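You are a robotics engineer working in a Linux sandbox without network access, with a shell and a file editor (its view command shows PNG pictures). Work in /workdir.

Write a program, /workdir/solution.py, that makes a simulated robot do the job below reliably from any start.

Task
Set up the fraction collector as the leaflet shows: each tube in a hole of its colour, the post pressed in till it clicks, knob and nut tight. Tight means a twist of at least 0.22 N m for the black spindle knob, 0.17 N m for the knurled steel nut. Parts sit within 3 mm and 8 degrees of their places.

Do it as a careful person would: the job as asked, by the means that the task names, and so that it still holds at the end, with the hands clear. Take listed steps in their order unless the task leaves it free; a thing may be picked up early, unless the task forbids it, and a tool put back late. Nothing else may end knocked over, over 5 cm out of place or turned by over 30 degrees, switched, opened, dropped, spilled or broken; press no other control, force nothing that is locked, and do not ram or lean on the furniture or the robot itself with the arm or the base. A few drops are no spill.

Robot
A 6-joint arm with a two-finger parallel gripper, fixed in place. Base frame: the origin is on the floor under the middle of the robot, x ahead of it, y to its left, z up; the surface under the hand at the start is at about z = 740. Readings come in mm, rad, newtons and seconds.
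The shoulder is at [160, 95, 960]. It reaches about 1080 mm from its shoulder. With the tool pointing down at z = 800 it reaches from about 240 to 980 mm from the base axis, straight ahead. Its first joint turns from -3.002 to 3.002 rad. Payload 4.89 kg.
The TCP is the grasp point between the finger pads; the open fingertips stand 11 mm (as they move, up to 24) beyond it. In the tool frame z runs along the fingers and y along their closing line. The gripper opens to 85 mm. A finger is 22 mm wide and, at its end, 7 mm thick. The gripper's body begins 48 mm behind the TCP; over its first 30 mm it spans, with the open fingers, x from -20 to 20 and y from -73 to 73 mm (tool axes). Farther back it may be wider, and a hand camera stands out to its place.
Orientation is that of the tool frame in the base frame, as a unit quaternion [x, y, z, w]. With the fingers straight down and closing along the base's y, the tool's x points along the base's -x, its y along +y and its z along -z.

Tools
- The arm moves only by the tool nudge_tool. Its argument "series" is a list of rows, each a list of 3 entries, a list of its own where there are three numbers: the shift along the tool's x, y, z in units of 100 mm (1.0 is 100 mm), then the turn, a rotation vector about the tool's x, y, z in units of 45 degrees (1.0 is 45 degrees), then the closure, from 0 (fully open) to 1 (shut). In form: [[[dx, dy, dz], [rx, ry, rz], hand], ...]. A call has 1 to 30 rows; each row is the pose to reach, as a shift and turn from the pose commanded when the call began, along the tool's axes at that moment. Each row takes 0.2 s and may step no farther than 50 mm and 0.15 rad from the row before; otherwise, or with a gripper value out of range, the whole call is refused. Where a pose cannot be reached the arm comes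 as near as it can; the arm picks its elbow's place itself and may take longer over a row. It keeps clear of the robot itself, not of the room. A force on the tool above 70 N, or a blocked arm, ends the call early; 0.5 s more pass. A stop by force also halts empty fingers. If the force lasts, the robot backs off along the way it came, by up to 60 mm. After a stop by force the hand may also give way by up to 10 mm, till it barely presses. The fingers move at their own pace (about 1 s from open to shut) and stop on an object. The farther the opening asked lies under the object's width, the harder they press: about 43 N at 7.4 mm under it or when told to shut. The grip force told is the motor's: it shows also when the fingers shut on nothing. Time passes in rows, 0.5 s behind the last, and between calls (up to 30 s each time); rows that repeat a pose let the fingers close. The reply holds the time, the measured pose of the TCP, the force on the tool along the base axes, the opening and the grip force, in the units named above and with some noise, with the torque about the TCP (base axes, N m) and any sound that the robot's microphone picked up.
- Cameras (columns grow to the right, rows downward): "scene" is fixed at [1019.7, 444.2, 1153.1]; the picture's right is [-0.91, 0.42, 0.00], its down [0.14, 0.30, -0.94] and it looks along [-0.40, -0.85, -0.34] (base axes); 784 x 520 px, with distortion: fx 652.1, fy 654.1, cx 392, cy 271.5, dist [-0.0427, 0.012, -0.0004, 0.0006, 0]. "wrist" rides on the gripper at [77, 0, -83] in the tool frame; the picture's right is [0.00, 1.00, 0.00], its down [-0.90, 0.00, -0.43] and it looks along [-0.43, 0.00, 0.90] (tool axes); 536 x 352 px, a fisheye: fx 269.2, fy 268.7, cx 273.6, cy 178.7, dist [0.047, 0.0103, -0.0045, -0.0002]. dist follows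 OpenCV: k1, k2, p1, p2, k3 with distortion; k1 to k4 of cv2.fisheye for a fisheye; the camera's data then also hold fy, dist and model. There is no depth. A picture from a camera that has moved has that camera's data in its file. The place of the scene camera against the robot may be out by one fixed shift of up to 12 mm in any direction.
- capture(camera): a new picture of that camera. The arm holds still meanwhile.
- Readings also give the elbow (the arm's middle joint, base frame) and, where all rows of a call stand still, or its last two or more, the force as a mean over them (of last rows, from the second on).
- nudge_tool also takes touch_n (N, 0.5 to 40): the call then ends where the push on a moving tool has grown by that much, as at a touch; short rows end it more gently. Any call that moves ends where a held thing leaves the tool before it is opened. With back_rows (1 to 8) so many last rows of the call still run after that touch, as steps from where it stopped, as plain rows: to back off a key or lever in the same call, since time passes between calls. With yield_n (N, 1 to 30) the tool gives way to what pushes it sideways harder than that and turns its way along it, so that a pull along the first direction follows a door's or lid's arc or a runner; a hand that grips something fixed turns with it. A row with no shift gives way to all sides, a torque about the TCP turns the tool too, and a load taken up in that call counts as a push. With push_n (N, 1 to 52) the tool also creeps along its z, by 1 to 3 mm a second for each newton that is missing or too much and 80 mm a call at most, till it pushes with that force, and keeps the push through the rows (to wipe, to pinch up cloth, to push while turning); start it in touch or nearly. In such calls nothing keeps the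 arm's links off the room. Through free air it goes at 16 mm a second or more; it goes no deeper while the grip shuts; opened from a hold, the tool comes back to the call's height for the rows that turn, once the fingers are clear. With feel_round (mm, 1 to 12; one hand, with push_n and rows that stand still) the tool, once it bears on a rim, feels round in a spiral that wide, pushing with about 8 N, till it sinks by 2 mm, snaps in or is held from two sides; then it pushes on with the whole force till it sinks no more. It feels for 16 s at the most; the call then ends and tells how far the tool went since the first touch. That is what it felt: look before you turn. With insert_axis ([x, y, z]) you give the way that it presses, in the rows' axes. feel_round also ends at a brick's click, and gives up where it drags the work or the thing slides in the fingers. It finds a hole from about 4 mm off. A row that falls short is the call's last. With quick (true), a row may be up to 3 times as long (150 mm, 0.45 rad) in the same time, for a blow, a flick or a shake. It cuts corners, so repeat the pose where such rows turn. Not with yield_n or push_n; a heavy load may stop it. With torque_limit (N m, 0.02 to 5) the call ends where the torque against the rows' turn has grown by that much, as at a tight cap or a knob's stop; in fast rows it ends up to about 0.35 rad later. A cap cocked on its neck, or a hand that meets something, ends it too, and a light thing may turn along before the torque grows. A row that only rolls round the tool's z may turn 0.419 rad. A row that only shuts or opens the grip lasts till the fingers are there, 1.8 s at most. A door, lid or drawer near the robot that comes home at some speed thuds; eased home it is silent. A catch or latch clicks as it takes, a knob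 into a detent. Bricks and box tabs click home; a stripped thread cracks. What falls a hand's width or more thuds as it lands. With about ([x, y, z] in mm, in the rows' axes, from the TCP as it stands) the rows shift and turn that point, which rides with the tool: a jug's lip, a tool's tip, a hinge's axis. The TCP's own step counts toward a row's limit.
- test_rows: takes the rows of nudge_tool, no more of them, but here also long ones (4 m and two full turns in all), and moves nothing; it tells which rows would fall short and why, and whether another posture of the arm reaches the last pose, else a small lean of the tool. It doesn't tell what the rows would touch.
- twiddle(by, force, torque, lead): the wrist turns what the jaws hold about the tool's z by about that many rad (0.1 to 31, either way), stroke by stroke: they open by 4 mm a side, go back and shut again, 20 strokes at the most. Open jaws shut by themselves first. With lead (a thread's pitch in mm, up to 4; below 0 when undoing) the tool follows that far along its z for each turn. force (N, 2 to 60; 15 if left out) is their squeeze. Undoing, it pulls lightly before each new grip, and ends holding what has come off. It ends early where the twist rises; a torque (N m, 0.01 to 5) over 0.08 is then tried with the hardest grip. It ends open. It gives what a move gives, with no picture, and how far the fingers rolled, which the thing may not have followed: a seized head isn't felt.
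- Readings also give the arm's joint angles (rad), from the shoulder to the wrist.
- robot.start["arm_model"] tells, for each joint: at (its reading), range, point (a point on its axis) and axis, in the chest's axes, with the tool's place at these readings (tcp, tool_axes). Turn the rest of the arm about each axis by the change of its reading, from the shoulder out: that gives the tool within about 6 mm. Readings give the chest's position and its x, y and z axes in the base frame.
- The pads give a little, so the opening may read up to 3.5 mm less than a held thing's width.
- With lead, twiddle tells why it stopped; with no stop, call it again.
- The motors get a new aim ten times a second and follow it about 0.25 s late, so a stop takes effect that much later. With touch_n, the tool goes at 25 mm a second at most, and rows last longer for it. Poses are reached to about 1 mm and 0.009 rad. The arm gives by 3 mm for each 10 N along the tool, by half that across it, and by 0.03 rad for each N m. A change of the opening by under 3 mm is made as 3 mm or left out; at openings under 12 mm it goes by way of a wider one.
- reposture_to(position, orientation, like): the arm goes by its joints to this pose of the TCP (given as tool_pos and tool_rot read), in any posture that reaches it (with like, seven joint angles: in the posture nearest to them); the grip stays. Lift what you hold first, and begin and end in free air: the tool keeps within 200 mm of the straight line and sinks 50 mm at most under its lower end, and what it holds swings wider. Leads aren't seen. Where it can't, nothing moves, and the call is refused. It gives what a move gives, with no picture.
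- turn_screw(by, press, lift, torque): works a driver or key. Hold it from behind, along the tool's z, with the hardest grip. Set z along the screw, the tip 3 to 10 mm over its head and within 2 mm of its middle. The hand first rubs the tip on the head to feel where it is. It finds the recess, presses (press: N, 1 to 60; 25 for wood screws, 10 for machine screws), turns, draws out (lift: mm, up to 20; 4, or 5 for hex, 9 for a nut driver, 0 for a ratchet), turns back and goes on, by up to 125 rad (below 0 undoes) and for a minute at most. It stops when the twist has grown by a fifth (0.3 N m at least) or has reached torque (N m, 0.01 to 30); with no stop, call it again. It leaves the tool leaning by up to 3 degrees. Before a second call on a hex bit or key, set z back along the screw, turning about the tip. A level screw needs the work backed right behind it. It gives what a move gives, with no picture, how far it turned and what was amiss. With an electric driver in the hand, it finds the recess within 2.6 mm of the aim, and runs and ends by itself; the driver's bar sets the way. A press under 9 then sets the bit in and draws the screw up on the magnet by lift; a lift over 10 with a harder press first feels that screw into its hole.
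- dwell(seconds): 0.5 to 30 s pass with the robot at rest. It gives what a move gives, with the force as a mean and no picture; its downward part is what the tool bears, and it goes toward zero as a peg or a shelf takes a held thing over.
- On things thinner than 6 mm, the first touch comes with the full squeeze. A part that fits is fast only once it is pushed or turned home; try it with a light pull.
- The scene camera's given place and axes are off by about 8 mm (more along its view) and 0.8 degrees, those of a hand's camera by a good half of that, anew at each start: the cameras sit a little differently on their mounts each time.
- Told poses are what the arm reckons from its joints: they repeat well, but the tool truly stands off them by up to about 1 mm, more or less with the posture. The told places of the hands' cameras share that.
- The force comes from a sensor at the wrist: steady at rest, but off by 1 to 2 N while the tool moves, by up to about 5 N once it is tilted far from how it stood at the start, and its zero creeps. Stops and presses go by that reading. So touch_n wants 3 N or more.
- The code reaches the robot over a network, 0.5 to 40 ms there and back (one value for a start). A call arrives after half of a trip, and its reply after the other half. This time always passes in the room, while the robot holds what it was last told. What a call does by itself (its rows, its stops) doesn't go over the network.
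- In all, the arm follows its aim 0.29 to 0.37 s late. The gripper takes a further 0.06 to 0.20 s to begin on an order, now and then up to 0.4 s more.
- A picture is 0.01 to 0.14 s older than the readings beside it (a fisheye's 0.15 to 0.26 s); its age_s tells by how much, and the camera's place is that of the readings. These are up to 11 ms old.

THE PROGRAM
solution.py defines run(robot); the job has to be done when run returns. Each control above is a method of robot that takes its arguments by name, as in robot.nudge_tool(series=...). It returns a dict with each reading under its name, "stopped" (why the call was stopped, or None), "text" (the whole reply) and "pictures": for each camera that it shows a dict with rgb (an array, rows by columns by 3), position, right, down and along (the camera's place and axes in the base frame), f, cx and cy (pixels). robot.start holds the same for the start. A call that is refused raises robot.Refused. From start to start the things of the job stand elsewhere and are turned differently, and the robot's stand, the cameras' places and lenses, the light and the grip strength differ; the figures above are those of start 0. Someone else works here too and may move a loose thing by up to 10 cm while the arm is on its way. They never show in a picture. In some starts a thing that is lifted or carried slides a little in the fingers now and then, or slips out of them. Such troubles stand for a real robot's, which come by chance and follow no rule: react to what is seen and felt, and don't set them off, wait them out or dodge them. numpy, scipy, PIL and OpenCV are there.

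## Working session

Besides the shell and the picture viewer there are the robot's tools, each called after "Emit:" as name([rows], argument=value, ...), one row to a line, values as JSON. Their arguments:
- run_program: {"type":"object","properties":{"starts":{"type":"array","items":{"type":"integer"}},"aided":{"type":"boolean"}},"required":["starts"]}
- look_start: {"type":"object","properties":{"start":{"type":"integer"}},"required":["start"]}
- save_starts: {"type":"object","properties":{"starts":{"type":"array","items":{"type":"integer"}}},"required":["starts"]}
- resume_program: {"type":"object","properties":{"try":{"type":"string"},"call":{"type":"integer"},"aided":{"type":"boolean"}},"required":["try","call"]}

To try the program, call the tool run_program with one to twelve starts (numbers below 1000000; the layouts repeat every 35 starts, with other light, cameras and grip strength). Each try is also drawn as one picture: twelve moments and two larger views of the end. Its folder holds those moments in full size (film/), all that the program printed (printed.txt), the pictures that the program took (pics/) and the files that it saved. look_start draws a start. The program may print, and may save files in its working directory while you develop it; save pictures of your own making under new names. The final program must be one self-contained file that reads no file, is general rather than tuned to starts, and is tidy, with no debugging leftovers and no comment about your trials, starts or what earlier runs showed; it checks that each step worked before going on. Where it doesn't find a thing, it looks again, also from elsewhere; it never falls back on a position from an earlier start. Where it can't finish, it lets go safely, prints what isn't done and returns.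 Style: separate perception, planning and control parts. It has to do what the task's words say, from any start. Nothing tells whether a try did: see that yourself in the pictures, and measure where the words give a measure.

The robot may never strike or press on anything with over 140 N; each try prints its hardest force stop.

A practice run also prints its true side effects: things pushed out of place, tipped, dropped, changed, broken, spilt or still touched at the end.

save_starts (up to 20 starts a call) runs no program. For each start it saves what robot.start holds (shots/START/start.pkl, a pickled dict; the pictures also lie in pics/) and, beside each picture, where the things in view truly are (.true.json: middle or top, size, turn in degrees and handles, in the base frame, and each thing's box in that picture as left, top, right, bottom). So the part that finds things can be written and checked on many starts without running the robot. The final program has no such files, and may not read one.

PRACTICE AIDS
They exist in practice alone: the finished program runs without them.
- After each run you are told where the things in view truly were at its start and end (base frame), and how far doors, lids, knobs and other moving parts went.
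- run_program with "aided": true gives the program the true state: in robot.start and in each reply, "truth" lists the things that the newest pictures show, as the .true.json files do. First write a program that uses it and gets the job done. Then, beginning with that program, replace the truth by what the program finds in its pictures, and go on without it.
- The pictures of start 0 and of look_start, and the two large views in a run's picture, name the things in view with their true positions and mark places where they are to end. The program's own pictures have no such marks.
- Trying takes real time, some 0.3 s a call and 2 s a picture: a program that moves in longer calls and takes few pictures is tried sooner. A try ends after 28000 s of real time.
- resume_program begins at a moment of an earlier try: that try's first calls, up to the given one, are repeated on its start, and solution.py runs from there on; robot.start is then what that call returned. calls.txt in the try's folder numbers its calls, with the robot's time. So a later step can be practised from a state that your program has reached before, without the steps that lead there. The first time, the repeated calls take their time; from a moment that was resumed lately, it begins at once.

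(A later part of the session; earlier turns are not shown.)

Emit:
run_program(starts=[96,100,88,77,73,79,70,71])

```text
start 96: the program ran to its end; ended at 1226 s after 435 calls; force stops 0; side effects: none; picture: runs/024_start96/film.png
truly, at the start (base frame, mm): collector drive middle [415.0, 514.0, 802.0], turned -45.0 degrees; silver turntable middle [242.0, 623.0, 758.0], turned -44.0 degrees; black tube disc middle [566.0, 192.0, 750.0], turned 94.0 degrees; red collection tube middle [330.0, 813.0, 775.0], turned 61.0 degrees; red collection tube middle [580.0, 392.0, 775.0], turned -102.0 degrees; green collection tube middle [78.0, 516.0, 775.0], turned 70.0 degrees; green collection tube middle [757.0, 473.0, 775.0], turned 163.0 degrees; green collection tube middle [342.0, 670.0, 775.0], turned 50.0 degrees; yellow collection tube middle [718.0, 423.0, 775.0], turned -74.0 degrees; blue collection tube middle [152.0, 513.0, 775.0], turned -30.0 degrees; blue collection tube middle [773.0, 343.0, 751.0], turned -108.0 degrees; orange drip arm middle [413.0, 307.0, 746.0], turned -146.0 degrees; purple drop counter middle [69.0, 834.0, 752.0], turned -107.0 degrees; steel drip cup middle [129.0, 426.0, 765.0], turned 119.0 degrees; black spindle knob middle [-51.0, 611.0, 751.0], turned -11.0 degrees; square post middle [175.0, 852.0, 802.0], turned -30.0 degrees
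truly, at the end (base frame, mm): collector drive middle [415.0, 514.0, 802.0], turned -45.0 degrees; silver turntable middle [403.0, 530.0, 814.0], turned -60.0 degrees; black tube disc middle [403.0, 530.0, 842.0], turned -45.0 degrees; red collection tube middle [444.0, 572.0, 835.0], turned 60.0 degrees; red collection tube middle [461.0, 530.0, 835.0], turned -86.0 degrees; green collection tube middle [362.0, 571.0, 835.0], turned 45.0 degrees; green collection tube middle [345.0, 531.0, 835.0], turned 176.0 degrees; green collection tube middle [403.0, 588.0, 835.0], turned -2.0 degrees; yellow collection tube middle [362.0, 490.0, 835.0], turned -48.0 degrees; blue collection tube middle [402.0, 472.0, 835.0], turned -84.0 degrees; blue collection tube middle [444.0, 489.0, 835.0], turned 127.0 degrees; orange drip arm middle [481.0, 510.0, 890.0], turned -44.0 degrees; purple drop counter middle [460.0, 530.0, 898.0], turned 98.0 degrees; steel drip cup middle [460.0, 531.0, 915.0], turned 90.0 degrees; black spindle knob middle [403.0, 530.0, 863.0], turned -142.0 degrees; square post middle [503.0, 488.0, 848.0], turned -45.0 degrees
All is set up.

start 100: the program ran to its end; ended at 1168 s after 417 calls; force stops 0; side effects: none; picture: runs/024_start100/film.png
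truly, at the start (base frame, mm): collector drive middle [486.0, 514.0, 802.0], turned -45.0 degrees; silver turntable middle [308.0, 633.0, 758.0], turned 139.0 degrees; black tube disc middle [610.0, 327.0, 750.0], turned -66.0 degrees; red collection tube middle [536.0, 653.0, 775.0], turned 153.0 degrees; red collection tube middle [815.0, 333.0, 775.0], turned -36.0 degrees; green collection tube middle [458.0, 744.0, 775.0], turned 53.0 degrees; green collection tube middle [782.0, 444.0, 775.0], turned -171.0 degrees; green collection tube middle [382.0, 831.0, 775.0], turned 25.0 degrees; yellow collection tube middle [708.0, 212.0, 775.0], turned 176.0 degrees; blue collection tube middle [232.0, 459.0, 775.0], turned -89.0 degrees; blue collection tube middle [393.0, 312.0, 775.0], turned -37.0 degrees; orange drip arm middle [331.0, 370.0, 746.0], turned 170.0 degrees; purple drop counter middle [207.0, 836.0, 752.0], turned 17.0 degrees; steel drip cup middle [167.0, 448.0, 765.0], turned 143.0 degrees; black spindle knob middle [62.0, 567.0, 751.0], turned 74.0 degrees; square post middle [251.0, 767.0, 802.0], turned -45.0 degrees
truly, at the end (base frame, mm): collector drive middle [486.0, 513.0, 802.0], turned -45.0 degrees; silver turntable middle [474.0, 530.0, 814.0], turned 123.0 degrees; black tube disc middle [474.0, 530.0, 842.0], turned -45.0 degrees; red collection tube middle [531.0, 530.0, 835.0], turned 148.0 degrees; red collection tube middle [515.0, 572.0, 835.0], turned 0.0 degrees; green collection tube middle [475.0, 587.0, 835.0], turned 17.0 degrees; green collection tube middle [417.0, 530.0, 835.0], turned -125.0 degrees; green collection tube middle [434.0, 571.0, 835.0], turned 12.0 degrees; yellow collection tube middle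 [433.0, 490.0, 835.0], turned -142.0 degrees; blue collection tube middle [516.0, 489.0, 835.0], turned -119.0 degrees; blue collection tube middle [474.0, 472.0, 835.0], turned -60.0 degrees; orange drip arm middle [552.0, 510.0, 890.0], turned -45.0 degrees; purple drop counter middle [531.0, 530.0, 898.0], turned -27.0 degrees; steel drip cup middle [531.0, 530.0, 915.0], turned 114.0 degrees; black spindle knob middle [474.0, 530.0, 863.0], turned 7.0 degrees; square post middle [574.0, 488.0, 848.0], turned -45.0 degrees
All is set up.

start 88: the program ran to its end; ended at 1137 s after 413 calls; force stops 0; side effects: none; picture: runs/024_start88/film.png
truly, at the start (base frame, mm): collector drive middle [707.0, 170.0, 802.0], turned -90.0 degrees; silver turntable middle [665.0, 385.0, 758.0], turned -90.0 degrees; black tube disc middle [665.0, -45.0, 750.0], turned -110.0 degrees; red collection tube middle [865.0, 431.0, 775.0], turned -112.0 degrees; red collection tube middle [671.0, -199.0, 775.0], turned -74.0 degrees; green collection tube middle [912.0, 466.0, 775.0], turned -78.0 degrees; green collection tube middle [830.0, 129.0, 775.0], turned -35.0 degrees; green collection tube middle [534.0, 253.0, 775.0], turned -174.0 degrees; yellow collection tube middle [874.0, -81.0, 775.0], turned -25.0 degrees; blue collection tube middle [752.0, 607.0, 775.0], turned -21.0 degrees; blue collection tube middle [795.0, -199.0, 775.0], turned 12.0 degrees; orange drip arm middle [533.0, 182.0, 746.0], turned -50.0 degrees; purple drop counter middle [517.0, 571.0, 752.0], turned -89.0 degrees; steel drip cup middle [442.0, 196.0, 765.0], turned 11.0 degrees; black spindle knob middle [487.0, 326.0, 751.0], turned 57.0 degrees; square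 post middle [714.0, 507.0, 802.0], turned -106.0 degrees
truly, at the end (base frame, mm): collector drive middle [706.0, 170.0, 802.0], turned -90.0 degrees; silver turntable middle [710.0, 190.0, 814.0], turned -110.0 degrees; black tube disc middle [710.0, 190.0, 842.0], turned -90.0 degrees; red collection tube middle [750.0, 149.0, 835.0], turned -142.0 degrees; red collection tube middle [768.0, 190.0, 835.0], turned -25.0 degrees; green collection tube middle [669.0, 232.0, 835.0], turned -56.0 degrees; green collection tube middle [752.0, 230.0, 835.0], turned -71.0 degrees; green collection tube middle [711.0, 247.0, 835.0], turned 179.0 degrees; yellow collection tube middle [652.0, 190.0, 835.0], turned -2.0 degrees; blue collection tube middle [709.0, 131.0, 835.0], turned -62.0 degrees; blue collection tube middle [669.0, 148.0, 835.0], turned -14.0 degrees; orange drip arm middle [751.0, 120.0, 890.0], turned -90.0 degrees; purple drop counter middle [751.0, 149.0, 898.0], turned 88.0 degrees; steel drip cup middle [751.0, 148.0, 915.0], turned -4.0 degrees; black spindle knob middle [710.0, 190.0, 863.0], turned -21.0 degrees; square post middle [751.0, 90.0, 848.0], turned 180.0 degrees
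All is set up.

start 77: the program ran to its end; ended at 1204 s after 415 calls; force stops 0; side effects: none; picture: runs/024_start77/film.png
truly, at the start (base frame, mm): collector drive middle [657.0, -230.0, 802.0], turned -90.0 degrees; silver turntable middle [610.0, -4.0, 758.0], turned -91.0 degrees; black tube disc middle [544.0, -485.0, 750.0], turned -174.0 degrees; red collection tube middle [789.0, 209.0, 775.0], turned 104.0 degrees; red collection tube middle [691.0, -571.0, 775.0], turned 48.0 degrees; green collection tube middle [584.0, 191.0, 775.0], turned 128.0 degrees; green collection tube middle [779.0, -606.0, 775.0], turned -73.0 degrees; green collection tube middle [398.0, -55.0, 775.0], turned -161.0 degrees; yellow collection tube middle [814.0, -427.0, 770.0], turned -57.0 degrees; blue collection tube middle [774.0, -13.0, 779.0], turned -92.0 degrees; blue collection tube middle [506.0, -279.0, 775.0], turned 0.0 degrees; orange drip arm middle [415.0, -200.0, 746.0], turned -74.0 degrees; purple drop counter middle [842.0, 108.0, 752.0], turned -15.0 degrees; steel drip cup middle [486.0, 179.0, 765.0], turned 63.0 degrees; black spindle knob middle [442.0, 46.0, 751.0], turned 58.0 degrees; square post middle [685.0, 113.0, 802.0], turned -91.0 degrees
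truly, at the end (base frame, mm): collector drive middle [656.0, -230.0, 802.0], turned -90.0 degrees; silver turntable middle [660.0, -210.0, 814.0], turned -110.0 degrees; black tube disc middle [660.0, -210.0, 842.0], turned -90.0 degrees; red collection tube middle [718.0, -210.0, 835.0], turned 116.0 degrees; red collection tube middle [701.0, -252.0, 835.0], turned 68.0 degrees; green collection tube middle [660.0, -152.0, 835.0], turned 93.0 degrees; green collection tube middle [619.0, -169.0, 835.0], turned -5.0 degrees; green collection tube middle [701.0, -168.0, 835.0], turned 178.0 degrees; yellow collection tube middle [602.0, -210.0, 835.0], turned -67.0 degrees; blue collection tube middle [659.0, -268.0, 835.0], turned -114.0 degrees; blue collection tube middle [619.0, -251.0, 835.0], turned 8.0 degrees; orange drip arm middle [701.0, -280.0, 890.0], turned -91.0 degrees; purple drop counter middle [702.0, -251.0, 898.0], turned -44.0 degrees; steel drip cup middle [702.0, -251.0, 915.0], turned 19.0 degrees; black spindle knob middle [660.0, -210.0, 863.0], turned 0.0 degrees; square post middle [701.0, -310.0, 848.0], turned -90.0 degrees
All is set up.

start 73: the program ran to its end; ended at 234 s after 82 calls; force stops 0; side effects: none; picture: runs/024_start73/film.png
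truly, at the start (base frame, mm): collector drive middle [415.0, 655.0, 802.0], turned -45.0 degrees; silver turntable middle [234.0, 778.0, 758.0], turned -45.0 degrees; black tube disc middle [484.0, 349.0, 750.0], turned -148.0 degrees; red collection tube middle [-15.0, 715.0, 775.0], turned -123.0 degrees; red collection tube middle [810.0, 550.0, 775.0], turned -43.0 degrees; green collection tube middle [57.0, 759.0, 775.0], turned -153.0 degrees; green collection tube middle [713.0, 435.0, 775.0], turned -132.0 degrees; green collection tube middle [327.0, 574.0, 775.0], turned 161.0 degrees; yellow collection tube middle [721.0, 582.0, 775.0], turned -96.0 degrees; blue collection tube middle [73.0, 910.0, 775.0], turned -138.0 degrees; blue collection tube middle [488.0, 757.0, 775.0], turned -124.0 degrees; orange drip arm middle [112.0, 549.0, 746.0], turned 41.0 degrees; purple drop counter middle [185.0, 672.0, 752.0], turned 100.0 degrees; steel drip cup middle [185.0, 993.0, 765.0], turned 94.0 degrees; black spindle knob middle [68.0, 669.0, 751.0], turned -154.0 degrees; square post middle [181.0, 909.0, 802.0], turned -45.0 degrees
truly, at the end (base frame, mm): collector drive middle [415.0, 655.0, 802.0], turned -45.0 degrees; silver turntable middle [404.0, 672.0, 814.0], turned -60.0 degrees; black tube disc middle [270.0, 578.0, 786.0], turned -92.0 degrees; red collection tube middle [-15.0, 715.0, 775.0], turned -123.0 degrees; red collection tube middle [810.0, 550.0, 775.0], turned -43.0 degrees; green collection tube middle [57.0, 759.0, 775.0], turned -153.0 degrees; green collection tube middle [713.0, 435.0, 775.0], turned -132.0 degrees; green collection tube middle [328.0, 575.0, 775.0], turned 164.0 degrees; yellow collection tube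 middle [721.0, 582.0, 775.0], turned -96.0 degrees; blue collection tube middle [73.0, 910.0, 775.0], turned -138.0 degrees; blue collection tube middle [488.0, 757.0, 775.0], turned -124.0 degrees; orange drip arm middle [112.0, 549.0, 746.0], turned 41.0 degrees; purple drop counter middle [185.0, 672.0, 752.0], turned 100.0 degrees; steel drip cup middle [185.0, 993.0, 765.0], turned 94.0 degrees; black spindle knob middle [68.0, 669.0, 751.0], turned -154.0 degrees; square post middle [181.0, 909.0, 802.0], turned -45.0 degrees
Trouble: the tube disc slipped out of the fingers.
Trouble: the hand met something on its way.
Trouble: the hand met something on its way.
Trouble: the hand met something on its way.
Trouble: the hand met something on its way.
Trouble: the tube disc could not be fitted.
Not done: tube disc, knob, yellow tube, blue tube, blue tube, red tube, red tube, green tube, green tube, green tube, post, drip arm, nut, drop counter, drip cup

start 79: the program ran to its end; ended at 1119 s after 395 calls; force stops 0; side effects: none; picture: runs/024_start79/film.png
truly, at the start (base frame, mm): collector drive middle [780.0, 164.0, 802.0], turned 178.0 degrees; silver turntable middle [710.0, 380.0, 758.0], turned -94.0 degrees; black tube disc middle [699.0, -150.0, 750.0], turned -117.0 degrees; red collection tube middle [828.0, 595.0, 775.0], turned 52.0 degrees; red collection tube middle [963.0, -72.0, 775.0], turned 133.0 degrees; green collection tube middle [645.0, 251.0, 775.0], turned 1.0 degrees; green collection tube middle [886.0, 45.0, 775.0], turned -86.0 degrees; green collection tube middle [907.0, 451.0, 775.0], turned 14.0 degrees; yellow collection tube middle [1033.0, -81.0, 775.0], turned -110.0 degrees; blue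 collection tube middle [762.0, 579.0, 775.0], turned -63.0 degrees; blue collection tube middle [747.0, 6.0, 775.0], turned 97.0 degrees; orange drip arm middle [606.0, 101.0, 746.0], turned 80.0 degrees; purple drop counter middle [580.0, 341.0, 752.0], turned -26.0 degrees; steel drip cup middle [591.0, 208.0, 765.0], turned 64.0 degrees; black spindle knob middle [584.0, 408.0, 751.0], turned -79.0 degrees; square post middle [792.0, 510.0, 802.0], turned -89.0 degrees
truly, at the end (base frame, mm): collector drive middle [780.0, 164.0, 802.0], turned 178.0 degrees; silver turntable middle [800.0, 160.0, 814.0], turned -112.0 degrees; black tube disc middle [800.0, 160.0, 842.0], turned 178.0 degrees; red collection tube middle [797.0, 101.0, 835.0], turned 7.0 degrees; red collection tube middle [757.0, 120.0, 835.0], turned 58.0 degrees; green collection tube middle [858.0, 158.0, 835.0], turned 5.0 degrees; green collection tube middle [839.0, 117.0, 835.0], turned -36.0 degrees; green collection tube middle [842.0, 200.0, 835.0], turned -61.0 degrees; yellow collection tube middle [801.0, 218.0, 835.0], turned -178.0 degrees; blue collection tube middle [742.0, 161.0, 835.0], turned -104.0 degrees; blue collection tube middle [761.0, 203.0, 835.0], turned 114.0 degrees; orange drip arm middle [729.0, 121.0, 890.0], turned 177.0 degrees; purple drop counter middle [757.0, 120.0, 898.0], turned -50.0 degrees; steel drip cup middle [757.0, 120.0, 915.0], turned 54.0 degrees; black spindle knob middle [800.0, 160.0, 863.0], turned -135.0 degrees; square post middle [699.0, 122.0, 848.0], turned -92.0 degrees
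All is set up.

start 70: the program ran to its end; ended at 1123 s after 404 calls; force stops 0; side effects: none; picture: runs/024_start70/film.png
truly, at the start (base frame, mm): collector drive middle [655.0, -414.0, 802.0], turned -135.0 degrees; silver turntable middle [793.0, -239.0, 758.0], turned -138.0 degrees; black tube disc middle [396.0, -592.0, 750.0], turned -36.0 degrees; red collection tube middle [1013.0, -346.0, 775.0], turned -49.0 degrees; red collection tube middle [502.0, -272.0, 775.0], turned 9.0 degrees; green collection tube middle [1006.0, -200.0, 775.0], turned 166.0 degrees; green collection tube middle [492.0, -466.0, 775.0], turned 161.0 degrees; green collection tube middle [850.0, -426.0, 775.0], turned 140.0 degrees; yellow collection tube middle [604.0, -666.0, 775.0], turned 21.0 degrees; blue collection tube middle [863.0, -41.0, 775.0], turned -175.0 degrees; blue collection tube middle [561.0, -311.0, 775.0], turned 165.0 degrees; orange drip arm middle [391.0, -395.0, 746.0], turned 22.0 degrees; purple drop counter middle [750.0, -92.0, 752.0], turned -115.0 degrees; steel drip cup middle [639.0, 17.0, 765.0], turned -89.0 degrees; black spindle knob middle [789.0, -475.0, 751.0], turned -127.0 degrees; square post middle [909.0, -180.0, 802.0], turned -135.0 degrees
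truly, at the end (base frame, mm): collector drive middle [655.0, -414.0, 802.0], turned -135.0 degrees; silver turntable middle [672.0, -403.0, 814.0], turned -153.0 degrees; black tube disc middle [672.0, -403.0, 842.0], turned -136.0 degrees; red collection tube middle [713.0, -444.0, 835.0], turned -169.0 degrees; red collection tube middle [671.0, -461.0, 835.0], turned 6.0 degrees; green collection tube middle [673.0, -345.0, 835.0], turned 134.0 degrees; green collection tube middle [714.0, -362.0, 835.0], turned 179.0 degrees; green collection tube middle [730.0, -403.0, 835.0], turned 92.0 degrees; yellow collection tube middle [632.0, -362.0, 835.0], turned 39.0 degrees; blue collection tube middle [631.0, -444.0, 835.0], turned 152.0 degrees; blue collection tube middle [614.0, -403.0, 835.0], turned 114.0 degrees; orange drip arm middle [652.0, -481.0, 890.0], turned -135.0 degrees; purple drop counter middle [672.0, -461.0, 898.0], turned -144.0 degrees; steel drip cup middle [671.0, -461.0, 915.0], turned -128.0 degrees; black spindle knob middle [672.0, -403.0, 863.0], turned -172.0 degrees; square post middle [630.0, -503.0, 848.0], turned -135.0 degrees
All is set up.

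start 71: the program ran to its end; ended at 1481 s after 536 calls; force stops 0; side effects: none; picture: runs/024_start71/film.png
truly, at the start (base frame, mm): collector drive middle [486.0, 443.0, 802.0], turned -45.0 degrees; silver turntable middle [271.0, 522.0, 758.0], turned -133.0 degrees; black tube disc middle [573.0, 116.0, 750.0], turned -167.0 degrees; red collection tube middle [274.0, 716.0, 775.0], turned 135.0 degrees; red collection tube middle [583.0, 515.0, 775.0], turned 55.0 degrees; green collection tube middle [372.0, 590.0, 775.0], turned -174.0 degrees; green collection tube middle [909.0, 410.0, 775.0], turned -116.0 degrees; green collection tube middle [472.0, 805.0, 775.0], turned -84.0 degrees; yellow collection tube middle [828.0, 405.0, 775.0], turned 121.0 degrees; blue collection tube middle [268.0, 770.0, 775.0], turned 39.0 degrees; blue collection tube middle [398.0, 270.0, 775.0], turned -43.0 degrees; orange drip arm middle [297.0, 341.0, 746.0], turned -103.0 degrees; purple drop counter middle [168.0, 728.0, 752.0], turned -140.0 degrees; steel drip cup middle [100.0, 643.0, 765.0], turned -132.0 degrees; black spindle knob middle [342.0, 218.0, 751.0], turned 4.0 degrees; square post middle [166.0, 590.0, 802.0], turned -48.0 degrees
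truly, at the end (base frame, mm): collector drive middle [486.0, 443.0, 802.0], turned -45.0 degrees; silver turntable middle [474.0, 459.0, 814.0], turned -153.0 degrees; black tube disc middle [474.0, 459.0, 842.0], turned -45.0 degrees; red collection tube middle [515.0, 500.0, 835.0], turned 140.0 degrees; red collection tube middle [532.0, 459.0, 835.0], turned 56.0 degrees; green collection tube middle [474.0, 517.0, 835.0], turned 147.0 degrees; green collection tube middle [416.0, 459.0, 835.0], turned -60.0 degrees; green collection tube middle [433.0, 500.0, 836.0], turned 0.0 degrees; yellow collection tube middle [434.0, 418.0, 835.0], turned -174.0 degrees; blue collection tube middle [514.0, 418.0, 835.0], turned 7.0 degrees; blue collection tube middle [474.0, 401.0, 835.0], turned -67.0 degrees; orange drip arm middle [552.0, 439.0, 889.0], turned -45.0 degrees; purple drop counter middle [168.0, 728.0, 752.0], turned -140.0 degrees; steel drip cup middle [100.0, 643.0, 765.0], turned -132.0 degrees; black spindle knob middle [474.0, 459.0, 863.0], turned 178.0 degrees; square post middle [574.0, 418.0, 848.0], turned -45.0 degrees
Trouble: the nut slipped out of the fingers.
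Trouble: the nut was not seen twice in one place.
Trouble: the nut was not seen twice in one place.
Trouble: the nut was not found.
Trouble: the hand met something on its way.
Trouble: the nut could not be fitted.
Not done: nut, drop counter, drip cup
```

```bash
cd /workdir && N=10 python sm.py 024 | cut -c1-200; grep -h "^ borne " runs/024_*/log.txt | tr -d '\n'
```

```text
## 024_start100 t1168 views 124 feel: yellow,green,green | low: 0.27 green tube@21, 0.39 tube disc@42, 0.02 drip arm@100, 0.02 drip arm@100
   survey@21: search green tube None  5s
   post@94: search post(250.5,766.9,2.2 y48.4) 0.56 1s
   arm@100: search drip arm(226.6,358.2,0.1 y177.2) 0.85 0s
## 024_start70 t1123 views 120 feel: red,arm | low: 0.35 post@100
## 024_start71 t1481 views 196 feel: arm | low: 0.23 nut@103, 0.16 nut@105, 0.15 nut@107, 0.16 nut@112, 0.15 nut@114, 0.15 nut@119, 0.33 nut@124, 0.09 nut@126, 0.15 nut@128, 0.16 nut@130, 0.15 nut@135
   green@79: held 0.57 d [4.  0.8 2.8] a0.1
   green@80: held 0.38 d [3.7 0.8 2.7] a0.0
   nut@101.333: stopped in row 11: the held thing left the tool; the commanded pose is now the measured one
   nut@101: the nut slipped out of the fingers
   nut@101: slack -3.1
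   nut@103: search nut(689.2,373.6,1.1 y-0.0) 0.50 0s
   nut@103: slack -2.5
   nut@105: search nut(653.7,410.8,0.4 y0.0) 0.60 0s
   nut@105: slack -3.4
   nut@107: search nut None  1s
   ... 60
## 024_start73 t234 views 30 feel:  | low: 
   tube disc@26.65: stopped in row 15: the held thing left the tool; the commanded pose is now the measured one
   tube disc@26: the tube disc slipped out of the fingers
   tube disc@27: the hand met something on its way
   tube disc@28: the hand met something on its way
   tube disc@29: the hand met something on its way
   tube disc@30: the hand met something on its way
   tube disc@30: the tube disc could not be fitted
## 024_start77 t1204 views 120 feel: turntable,yellow | low: 0.39 drip arm@96
   survey@10: search yellow tube(786.7,-424.7,9.0 y0.7 l49) 0.32 4s
   yellow@39: set_down -1.5707963267948966
   yellow@45: held 0.53 d [ 2.  -0.  -0.9] a6.6
   nut@101: slack -1.2
   nut@103: slack -1.1
## 024_start79 t1119 views 113 feel: green,arm,nut | low: 
   green@70: held 0.34 d [-1.1  1.1 -0. ] a0.0
## 024_start88 t1137 views 117 feel: tube disc,post,arm,nut,counter | low: 0.20 drop counter@104
   survey@10: search drop counter(517.5,571.0,24.7 y180.0 l180) 0.56 0s
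   blue@51: held 0.62 d [-3.3  0.8  0.4] a2.8
   post@85: search post(714.6,507.1,2.3 y-15.0) 0.56 1s
   nut@101: held 0.55 d [-0.7  0.6  0.3] a5.7
   counter@104: set_down -1.5707963267948966
   counter@110: held 0.35 d [ 8.  -0.7 -4.9] a12.1
## 024_start96 t1226 views 122 feel: blue,counter | low: 0.10 drop counter@109
   survey@10: search drop counter(68.0,834.3,24.5 y-180.0 l180) 0.50 0s
   survey@10: search blue tube(805.2,329.8,12.9 y-15.6 l90) 0.36 2s
   blue@49: set_down -1.5707963267948966
   blue@52: set_down 0.0
   counter@109: set_down -1.5707963267948966
   counter@110: held 0.69 d [-3.3  0.4 -0. ] a0.0
 borne 0.30 borne 0.24 borne 0.38 borne 0.23 borne 0.36 borne 0.39 borne 0.24 borne 0.35 borne 0.23 borne 0.31 borne 0.26 borne 0.28 borne 0.24
```

```bash
cd /workdir; ls; wc -l src/*
```

```text
__pycache__
build.sh
cam.py
dv.py
ed.py
geo.py
lay.py
lg.sh
lib0.py
lib1.py
mount0.npy
old
pics
runs
shots
sm.py
solution.py
src
start0
sv.py
t1.py
t10.py
t11.py
t12.py
t13.py
t14.py
t15.py
t16.py
t17.py
t18.py
t19.py
t2.py
t20.py
t21.py
t22.py
t23.py
t24.py
t25.py
t26.py
t3.py
t4.py
t4b.py
t5.py
t6.py
t7.py
t8.py
t9.py
tools.py
v3.py
  274 src/1_geometry.py
  156 src/2_parts.py
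  282 src/3_vision.py
  295 src/4_scene.py
  295 src/5_planning.py
  162 src/6_control.py
  477 src/7_job.py
   62 src/dev_hook.py
 2003 total
```

```bash
cd /workdir; cat src/7_job.py
```

```text
# ======================================================================================
# The job
# ======================================================================================

# A step brings a part to a pose that is given in the frame of a site, which is measured first.
# The part may first touch something at the entry's height over that pose. When it has found its
# way in, it still stands proud by so much. A thread is run down to a torque and must bear a least one.
Step = namedtuple("Step", "part site offset entry proud thread", defaults=(0, None))
Thread = namedtuple("Thread", "lead torque least")

STEPS = [
    Step(TURNTABLE, SPINDLE, frame((0, 0, 56)), 69),
    Step(DISC, TURNTABLE, frame((0, 0, 36)), 33),
    Step(KNOB, DISC, frame((0, 0, 20)), 13, 8.3, Thread(1.25, 0.31, 0.25)),
    *(Step(TUBES[colour], DISC, frame((*hole, -32)), 39) for colour, hole in HOLES),
    Step(POST, POST_SOCKET, frame((*SOCKET, 50)), 25, 3),
    Step(ARM, POST, frame((0, 0, 94)), 23),
    Step(NUT, POST, frame((0, 0, 106)), 11, 6.3, Thread(1.0, 0.25, 0.2)),
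    Step(COUNTER, ARM, frame((-ARM_SPAN, 0, 1)), 12),
    Step(CUP, COUNTER, frame((0, 0, 4.5)), 21),
]


class Job:
    TRIES = 5

    def __init__(self, robot):
        self.robot, self.arm, self.scene = robot, Arm(robot), Scene()
        self.kinematics = Kinematics(robot.start)
        self.planner = Planner(self.kinematics, self.scene)
        self.view = View(robot.start["pictures"]["wrist"], self.arm.tool, self.arm.opening, self.scene.camera)
        self.left = list(STEPS)

    # ---- going and looking

    def go(self, goal, opening=None):
        arm = self.arm
        arm.opening = opening or arm.opening
        for _ in range(3):
            through = arm.follow(self.planner.route(arm.tool, goal, arm.opening, arm.hold, arm.load))
            if np.linalg.norm(arm.force) > 14 or "force" in (arm.reading["stopped"] or ""):
                arm.rise(40)
                raise Trouble("the hand met something on its way")
            self.check_load()
            if through and np.linalg.norm(arm.tool[:3, 3] - goal[:3, 3]) < 3:
                return
        raise Trouble("the arm did not get where it should")

    def look(self, pose=None, opening=None):
        if pose is not None:
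            self.go(pose, opening)
        picture = self.robot.capture(camera="wrist")["pictures"]["wrist"]
        self.view = View(picture, self.arm.tool, self.arm.reading["grip_width"], self.scene.camera)
        if self.arm.part:
            self.see_load(self.view)
        return self.view

    def look_at(self, body, near, earlier=(), opening=None, distance=185):
        """A list with a view of the body from a new side, if there is room for one."""
        arm = self.arm
        pose = self.planner.viewpoint(body, self.view, near, opening or arm.opening, earlier,
                                      arm.hold, arm.load, distance)
        return [] if pose is None else [self.look(pose, opening)]

    def look_round(self, body, count, distance):
        views = []
        for _ in range(count):
            views += self.look_at(body, self.arm.tool, [view.eye for view in views], distance=distance)
        return views

    def overview(self, reach, bearing, turns):
        """Views from high above, each some degrees to the side and with the hand turned by some."""
        poses = [self.kinematics.within_reach(reach, bearing + rad(aside), self.scene.table + 330,
                                              bearing + rad(aside + turn), 0) for aside, turn in turns]
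        return [self.view for pose in poses if self.attempt(self.look, pose, Arm.WIDEST)]

    def eye_at(self, tool):
        return carry(tool @ inverse(self.view.tool), self.view.eye)

    # ---- finding things

    def survey(self):
        """Finds the drive, the leaflet, the loose parts and the bare table."""
        scene = self.scene
        views = self.survey_drive()
        drive = scene.the(DRIVE)
        reach, bearing = self.kinematics.polar(drive.middle)
        views += self.overview(min(reach + 110, 780), bearing,
                               [(33, -70), (24, 10), (11, -110), (0, 0), (-19, -25), (-11, 110)])
        disc = scene.search(DISC, views, drive.middle, 600)[1]
        if disc is None:
            views += self.overview(560, bearing, [(-22, -60), (0, 160), (30, 60)])
            disc = scene.search(DISC, views, drive.middle, 750)[1]
        if disc is None:
            raise Trouble("the tube disc was not found")
        scene.replace(None, calibrate(scene.camera, disc, scene.table, views, [drive], (5, 4, 3, 2, 1.5)))
        scene.replace(drive, scene.confirm(drive, showing(drive, views, [])[5::-1], span=12)[1])
        scene.replace(None, scene.find_leaflet(views[-6:], bearing)[1])
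        scene.map = TableMap(drive.middle, views, scene.table)
        for part in LOOSE_PARTS:
            scene.replace(None, scene.search(part, views, self.workplace(), 560, least=scene.SOME)[1])
        self.chart()
        self.calibrate_closely(views)
        self.clear_up_doubts(views)
        self.chart()

    def survey_drive(self):
        """Finds the drive near the place that the fixed camera looks at. Returns the views."""
        scene, fixed = self.scene, self.robot.start["pictures"]["scene"]
        centre = fixed["position"] + fixed["along"] * (scene.table + 100 - fixed["position"][2]) / fixed["along"][2]
        bearing, views = self.kinematics.polar(centre)[1], []
        for reach, turns in ((430, [(-30, 0), (-9, 0), (12, 0), (33, 0)]),
                             (430, [(55, -20), (20, 40), (-20, -40)]),
                             (600, [(-15, -60), (0, 120), (15, 60)])):
            views += self.overview(reach, bearing, turns)
            if views:
                scene.camera.cast = np.median([view.colour_cast() for view in views], axis=0)
                if scene.first_sight(views, centre) and scene.replace(None, scene.search(DRIVE, views, centre, 560)[1]):
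                    return views
        raise Trouble("the drive was not found")

    def workplace(self):
        return carry(self.scene.the(LEAFLET).pose, (0, -170, 0))

    def chart(self):
        for body in self.scene.bodies:
            self.scene.map.explain(body)
        self.planner.fixtures = self.scene.map.obstacles(self.scene.the(LEAFLET))

    def calibrate_closely(self, survey):
        """Learns the camera's mount from close views of the disc, and refits what was found."""
        scene = self.scene
        disc = scene.the(DISC)
        for _ in range(3):
            views, place, bearing = [], disc.origin, self.kinematics.polar(disc.origin)[1]
            for turn, tilt, distance in ((150, 0, 175), (80, 18, 150), (0, 0, 150), (-80, 18, 175), (-150, 0, 150)):
                views += self.look_at(disc, tool_pose(place, bearing + rad(turn), rad(tilt)), distance=distance)
            disc = self.recognise(disc, views[-2:])
            if np.linalg.norm(disc.origin - place) < 8:
                break
        others = scene.around(disc)
        views = [view for view in views + survey if merit(disc, [view], others, blur=2.0)[0] > 0.2]
        disc = scene.replace(disc, calibrate(scene.camera, disc, scene.table, views, others, (4, 3, 2, 1.5, 1.5)))
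        scene.table = disc.origin[2]
        for body in scene.loose() + [scene.the(DRIVE)]:
            others = scene.around(body)
            if body.part is DRIVE:
                body = scene.replace(body, body.at(shifted(body.pose, (scene.table - body.origin[2]) * UP)))
            if body is not disc:
                scene.replace(body, scene.settle(body, showing(body, survey, others)[:6], others,
                                                 0.01 if body.part is DRIVE else 2.0))

    def clear_up_doubts(self, survey):
        """Looks closely at the parts that were not seen well, and for those not seen at all."""
        scene, missing, doubtful = self.scene, [DISC] + LOOSE_PARTS, []
        for body in scene.loose():
            missing.remove(body.part)
            others = scene.around(body)
            if body.part is not DISC and merit(body, showing(body, survey, others)[:6], others)[0] < scene.GOOD:
                doubtful.append((body.part, body))
        for part, body in doubtful + [(part, None) for part in missing]:
            self.attempt(lambda: self.make_sure(body or scene.replace(None, self.seek(part))))

    def make_sure(self, body):
        """Looks at a body from nearby until it is seen twice in one place."""
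        for _ in range(3):
            views, place = self.look_round(body, 2, 215), body.middle
            body = self.recognise(body, views) if views else body
            if np.linalg.norm(body.middle - place) < 15:
                break
        return body

    def seek(self, part, former=None):
        """Looks for a part, first round where it was and then all over the table."""
        scene, views = self.scene, []
        reach, bearing = self.kinematics.polar(self.workplace())
        rounds = [(min(reach + 110, 780), bearing, [(30, -60), (15, 20), (0, -110), (-19, -25), (-8, 110), (-26, 0)]),
                  (430, bearing, [(-25, 0), (0, 0), (25, 0)]),
                  (560, bearing, [(-22, -70), (0, 160), (25, 120), (40, 30)])]
        if former:
            views = self.look_round(former, 3, 300)
            if found := views and scene.search(part, views, former.middle, 170, former)[1]:
                return found
        for span, least, where in zip((560, 560, 750), (scene.FAIR, scene.SOME, scene.SOME), rounds):
            views += self.overview(*where)
            if found := scene.search(part, views, self.workplace(), span, former, least)[1]:
                return found
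        views = self.look_round(scene.the(DRIVE), 4, 300)
        if found := views and scene.search_on_drive(part, views, former):
            return found
        raise Trouble(f"the {part.name} was not found")

    def recognise(self, body, views):
        """Updates a loose body from close views, or looks for it if they do not show it."""
        scene, part = self.scene, body.part
        poses = [body.pose]
        if (180, 0) in part.rests and is_level(body.pose):
            poses.append(turned(body.pose, (0, np.pi, 0), body.middle))
        if part is ARM:
            poses.append(turned(body.pose, np.pi * UP, body.middle))
        best, found = best_of(scene.confirm(body.at(pose), views, body) for pose in poses)
        if best < scene.GOOD:
            other = scene.search(part, views[-1:], body.middle, 130, body)[1]
            better, other = scene.confirm(other, views[-1:], body) if other else (0.0, None)
            if better > max(best + 0.08, scene.GOOD):
                found = other
            elif best < scene.FAIR:
                scene.refuted.append(body)
                found = self.seek(part, body)
        return scene.replace(body, found)

    # ---- taking

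    def goal(self, step, site=None):
        """Where the step's part belongs, by what is known of its site."""
        site = site or self.site(step)
        yaw = yaw_of(self.scene.the(DRIVE).pose)
        return Goal(standing(*(site.pose @ step.offset)[:3, 3], yaw), step.entry)

    def site(self, step):
        if step.site in (SPINDLE, POST_SOCKET):
            return Body(step.site.shape, self.scene.the(DRIVE).pose, step.site)
        return self.scene.the(step.site)

    def choose(self, part, goal):
        """The loose body of this part that is nearest to the goal."""
        bodies = [body for body in self.scene.loose() if body.part is part]
        if not bodies:
            bodies = [self.scene.replace(None, self.seek(part))]
        return min(bodies, key=lambda body: np.linalg.norm(body.origin - goal.pose[:3, 3]))

    def hover(self, body, grasp):
        tips = hand_bodies(grasp.tool, grasp.opening)[0].skin[:, 2].min()
        return shifted(grasp.tool, np.clip(body.skin[:, 2].max() + 16 - tips, 30, 70) * UP)

    def take(self, body, goal):
        """Looks closely at the body, grips it and lifts it. Returns the grasp."""
        arm, scene, part = self.arm, self.scene, body.part
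        try:
            grasp = self.planner.grasp(body, goal, arm.tool)
        except Trouble:
            body = self.make_sure(body)
            grasp = self.planner.grasp(body, goal, arm.tool)
        for _ in range(4):
            hover = self.hover(body, grasp)
            views = self.look_at(body, hover, [self.eye_at(hover)], grasp.opening)
            views.append(self.look(hover, grasp.opening))
            body = self.recognise(body, views)
            grasp = self.planner.grasp(body, goal, arm.tool)
            if (self.view is views[-1] and np.linalg.norm((grasp.tool - hover)[:2, 3]) < 8
                    and angle_between(grasp.tool, hover) < rad(10)):
                break
        else:
            raise Trouble(f"the {part.name} was not seen twice in one place")
        tool, arm.opening = grasp.tool, grasp.opening
        arm.line_up(self.hover(body, grasp))
        if arm.touch_down(tool[2, 3], 5):
            raise Trouble(f"the fingers met something on their way to the {part.name}")
        arm.set_opening(part.width - part.squeeze)
        if not arm.holds(part):
            arm.set_opening(grasp.opening)
            raise Trouble(f"the fingers did not close on the {part.name}")
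        arm.note_grip(body)
        if not arm.lift(50):
            arm.release()
            raise Trouble(f"the {part.name} is stuck")
        scene.replace(body, None)
        self.check_load()
        return grasp

    def check_load(self):
        """Notes it if the load has left the fingers."""
        arm = self.arm
        if arm.part and not arm.holds(arm.part):
            self.lose_load()

    def lose_load(self):
        load = self.arm.load
        self.arm.part = None
        self.scene.replace(None, load.at(standing(*load.origin[:2], self.scene.table)))
        raise Trouble(f"the {load.part.name} slipped out of the fingers")

    def see_load(self, view):
        """Measures how the load sits in the fingers."""
        self.check_load()
        best, load = self.scene.held(self.arm.load.at(view.tool @ self.arm.first_hold), view)
        if best > 0.25:
            self.arm.hold = inverse(view.tool) @ load.pose
        view.load = self.arm.load

    # ---- placing

    def set_down(self, lean):
        """Rests the load on the table, to take it again in a better way."""
        arm = self.arm
        self.go(shifted(self.planner.setting_down(arm.load, arm.hold, lean), 45 * UP))
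        self.look()
        tool = self.planner.setting_down(arm.load, arm.hold, lean)
        self.go(shifted(tool, 20 * UP))
        arm.touch_down(tool[2, 3] - 4, 3.5, step=2)
        self.scene.replace(None, arm.load)
        arm.release(12)
        arm.rise(60)

    def seat(self, step, goal):
        """The hand's pose that has the load at its goal."""
        arm = self.arm
        tool, slack = self.planner.placing(arm.part, arm.hold, goal, self.planner.obstacles(), arm.part.width + 7)
        if slack < -3:
            self.give_up_grip(f"there is no room to fit the {step.part.name} as it is held")
        return tool

    def give_up_grip(self, reason):
        self.set_down(0.0)
        raise Trouble(reason)

    def align(self, step):
        """Looks at the load and its site, and brings the one over the other.
        Returns the goal and the hand's pose for it."""
        arm, scene = self.arm, self.scene
        for _ in range(3):
            site = self.site(step)
            hover = shifted(self.seat(step, self.goal(step)), (step.entry + 12) * UP)
            above = self.view.imagined_from(hover, arm.opening, arm.load.at(hover @ arm.hold))
            clear = [above] if above.share_shown(site, scene.around(site)) > 0.4 else []
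            views = []
            for _ in range(2 - len(clear)):
                views += self.look_at(site, hover, [view.eye for view in clear + views])
            hover = shifted(self.seat(step, self.goal(step)), (step.entry + 12) * UP)
            above = self.look(hover)
            shown = not views or above.share_shown(site, scene.around(site)) > 0.2
            best, fit = scene.confirm(site, [above] * bool(shown) + views, sag=0.3)
            if best > scene.SOME:
                goal = self.goal(step, fit.at(shifted(fit.pose, (site.origin[2] - fit.origin[2]) * UP)))
                return goal, self.seat(step, goal)
            self.find_drive()
        raise Trouble(f"the place for the {step.part.name} was not seen")

    def find_drive(self):
        scene, drive = self.scene, self.scene.the(DRIVE)
        views = self.look_round(drive, 3, 330)
        options = [scene.confirm(drive, views, span=14), scene.search(DRIVE, views, drive.middle, 150, drive)]
        best, found = best_of(options)
        if best < scene.SOME:
            raise Trouble("the drive is not where it was")
        scene.move_drive(found)

    def insert(self, step, goal, seat):
        """Lowers the load into its place, feeling for the way. Tells whether it rests there."""
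        arm = self.arm
        deep_enough = seat[2, 3] + step.proud + 2
        arm.line_up(shifted(seat, (step.entry + 4) * UP))
        for _ in range(3):
            if not arm.touch_down(seat[2, 3] - 9, 5, step=3):
                return False
            if arm.tool[2, 3] > deep_enough:
                arm.feel_in()
                arm.straighten(seat)
            self.check_load()
            sunk = arm.tool[2, 3] < deep_enough
            arm.ease()
            if sunk:
                break
        view = self.look()
        error = arm.load.middle - arm.load.at(goal.pose).middle
        if step.thread:
            return sunk and view.aside(arm.load.middle, error * (1, 1, 0)) < 4
        return view.aside(arm.load.middle, error) < 4 and abs(error[2]) < 7

    def tighten(self, step, seat):
        """Screws the load down and lets go. Tells whether it bore enough twist."""
        arm, thread, borne = self.arm, step.thread, 0.0
        arm.part, aim = None, thread.least + 0.025
        for _ in range(3):
            arm.screw(thread.lead, thread.torque, seat[2, 3] + 1)
            arm.zero_torque()
            arm.set_opening(0)
            if not arm.holds(step.part):
                break
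            borne = max(borne, arm.twist(aim))
            if borne > aim:
                break
        arm.set_opening(step.part.width + 7)
        return borne > thread.least

    def verify(self, body):
        """Looks whether a part that was let go sits where it should. If not, it counts as loose."""
        arm, scene = self.arm, self.scene
        arm.rise(np.clip(body.skin[:, 2].max() + 16 - arm.tool[2, 3] + fingertip(body.part.width), 30, 80))
        view = self.look()
        best, fit = scene.confirm(body, [view], span=4, sag=0.3)
        if best < scene.FAIR or np.linalg.norm(fit.middle - body.middle) > 3:
            scene.replace(None, body)
            best, fit = scene.confirm(body, [view] + self.look_at(body, arm.tool, [view.eye]), span=8)
            scene.replace(body, fit if best > scene.SOME else body)
            error = fit.middle - body.middle
            if best < scene.SOME or np.linalg.norm(error[:2]) > 4 or abs(error[2]) > 3.5:
                raise Trouble(f"the {body.part.name} is not seen in its place")
            scene.replace(fit, None)
        if body.part in (DISC, ARM):
            body = body.at(standing(*body.origin, yaw_of(fit.pose)))
        scene.mounted.append(scene.replace(None, body))

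    def place(self, step):
        arm, part = self.arm, step.part
        for _ in range(2):
            goal, seat = self.align(step)
            if step.thread and (abs(tilt_of(seat)) > rad(3) or arm.slide > 2.5):
                self.give_up_grip(f"the {part.name} sat askew in the fingers")
            home = self.insert(step, goal, seat) and (part is not POST or arm.press(40))
            arm.ease()
            if home:
                break
            arm.rise(seat[2, 3] + step.entry + 12 - arm.tool[2, 3])
        else:
            self.give_up_grip(f"the {part.name} did not go in")
        if not step.thread:
            arm.release()
        elif not self.tighten(step, seat):
            self.scene.replace(None, Body(part.shape, goal.pose, part))
            arm.rise(40)
            raise Trouble(f"the {part.name} did not get tight")
        self.verify(Body(part.shape, goal.pose, part))

    # ---- the whole

    def attempt(self, action, *arguments):
        """Tells whether the action went through, and prints why if it did not."""
        try:
            action(*arguments)
        except Exception as trouble:
            print(f"Trouble: {trouble}.")
            return False
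        return True

    def fit(self, step):
        """Takes the step's part, anew as long as it needs turning over, and puts it in its place."""
        for _ in range(4):
            if self.arm.part:
                return self.place(step)
            grasp = self.take(self.choose(step.part, self.goal(step)), self.goal(step))
            if grasp.lean is not None:
                self.set_down(grasp.lean)
        raise Trouble(f"the {step.part.name} is not yet the right way up")

    def carry_out(self, step):
        if not any(self.attempt(self.fit, step) for _ in range(self.TRIES)):
            raise Trouble(f"the {step.part.name} could not be fitted")

    def assemble(self):
        self.survey()
        while self.left:
            self.carry_out(self.left[0])
            self.left.pop(0)

    def let_go(self):
        """Rests any load on the table, upright or as it is held, or else on what is under it."""
        arm = self.arm
        if arm.part and not self.attempt(self.set_down, 0.0) and arm.part:
            self.attempt(self.set_down, upright_tilt(arm.hold))
        if arm.part:
            arm.touch_down(self.scene.table, 3.5)
            arm.release()
            arm.rise(80)

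    def withdraw(self):
        reach, bearing = self.kinematics.polar(self.arm.tool[:3, 3])
        self.go(self.kinematics.within_reach(min(reach, 520), bearing, self.scene.table + 330, bearing, 0))

    def run(self):
        for action in (self.assemble, self.let_go, self.withdraw):
            self.attempt(action)
        print("Not done: " + ", ".join(step.part.name for step in self.left) if self.left else "All is set up.")


def run(robot):
    Job(robot).run()
```

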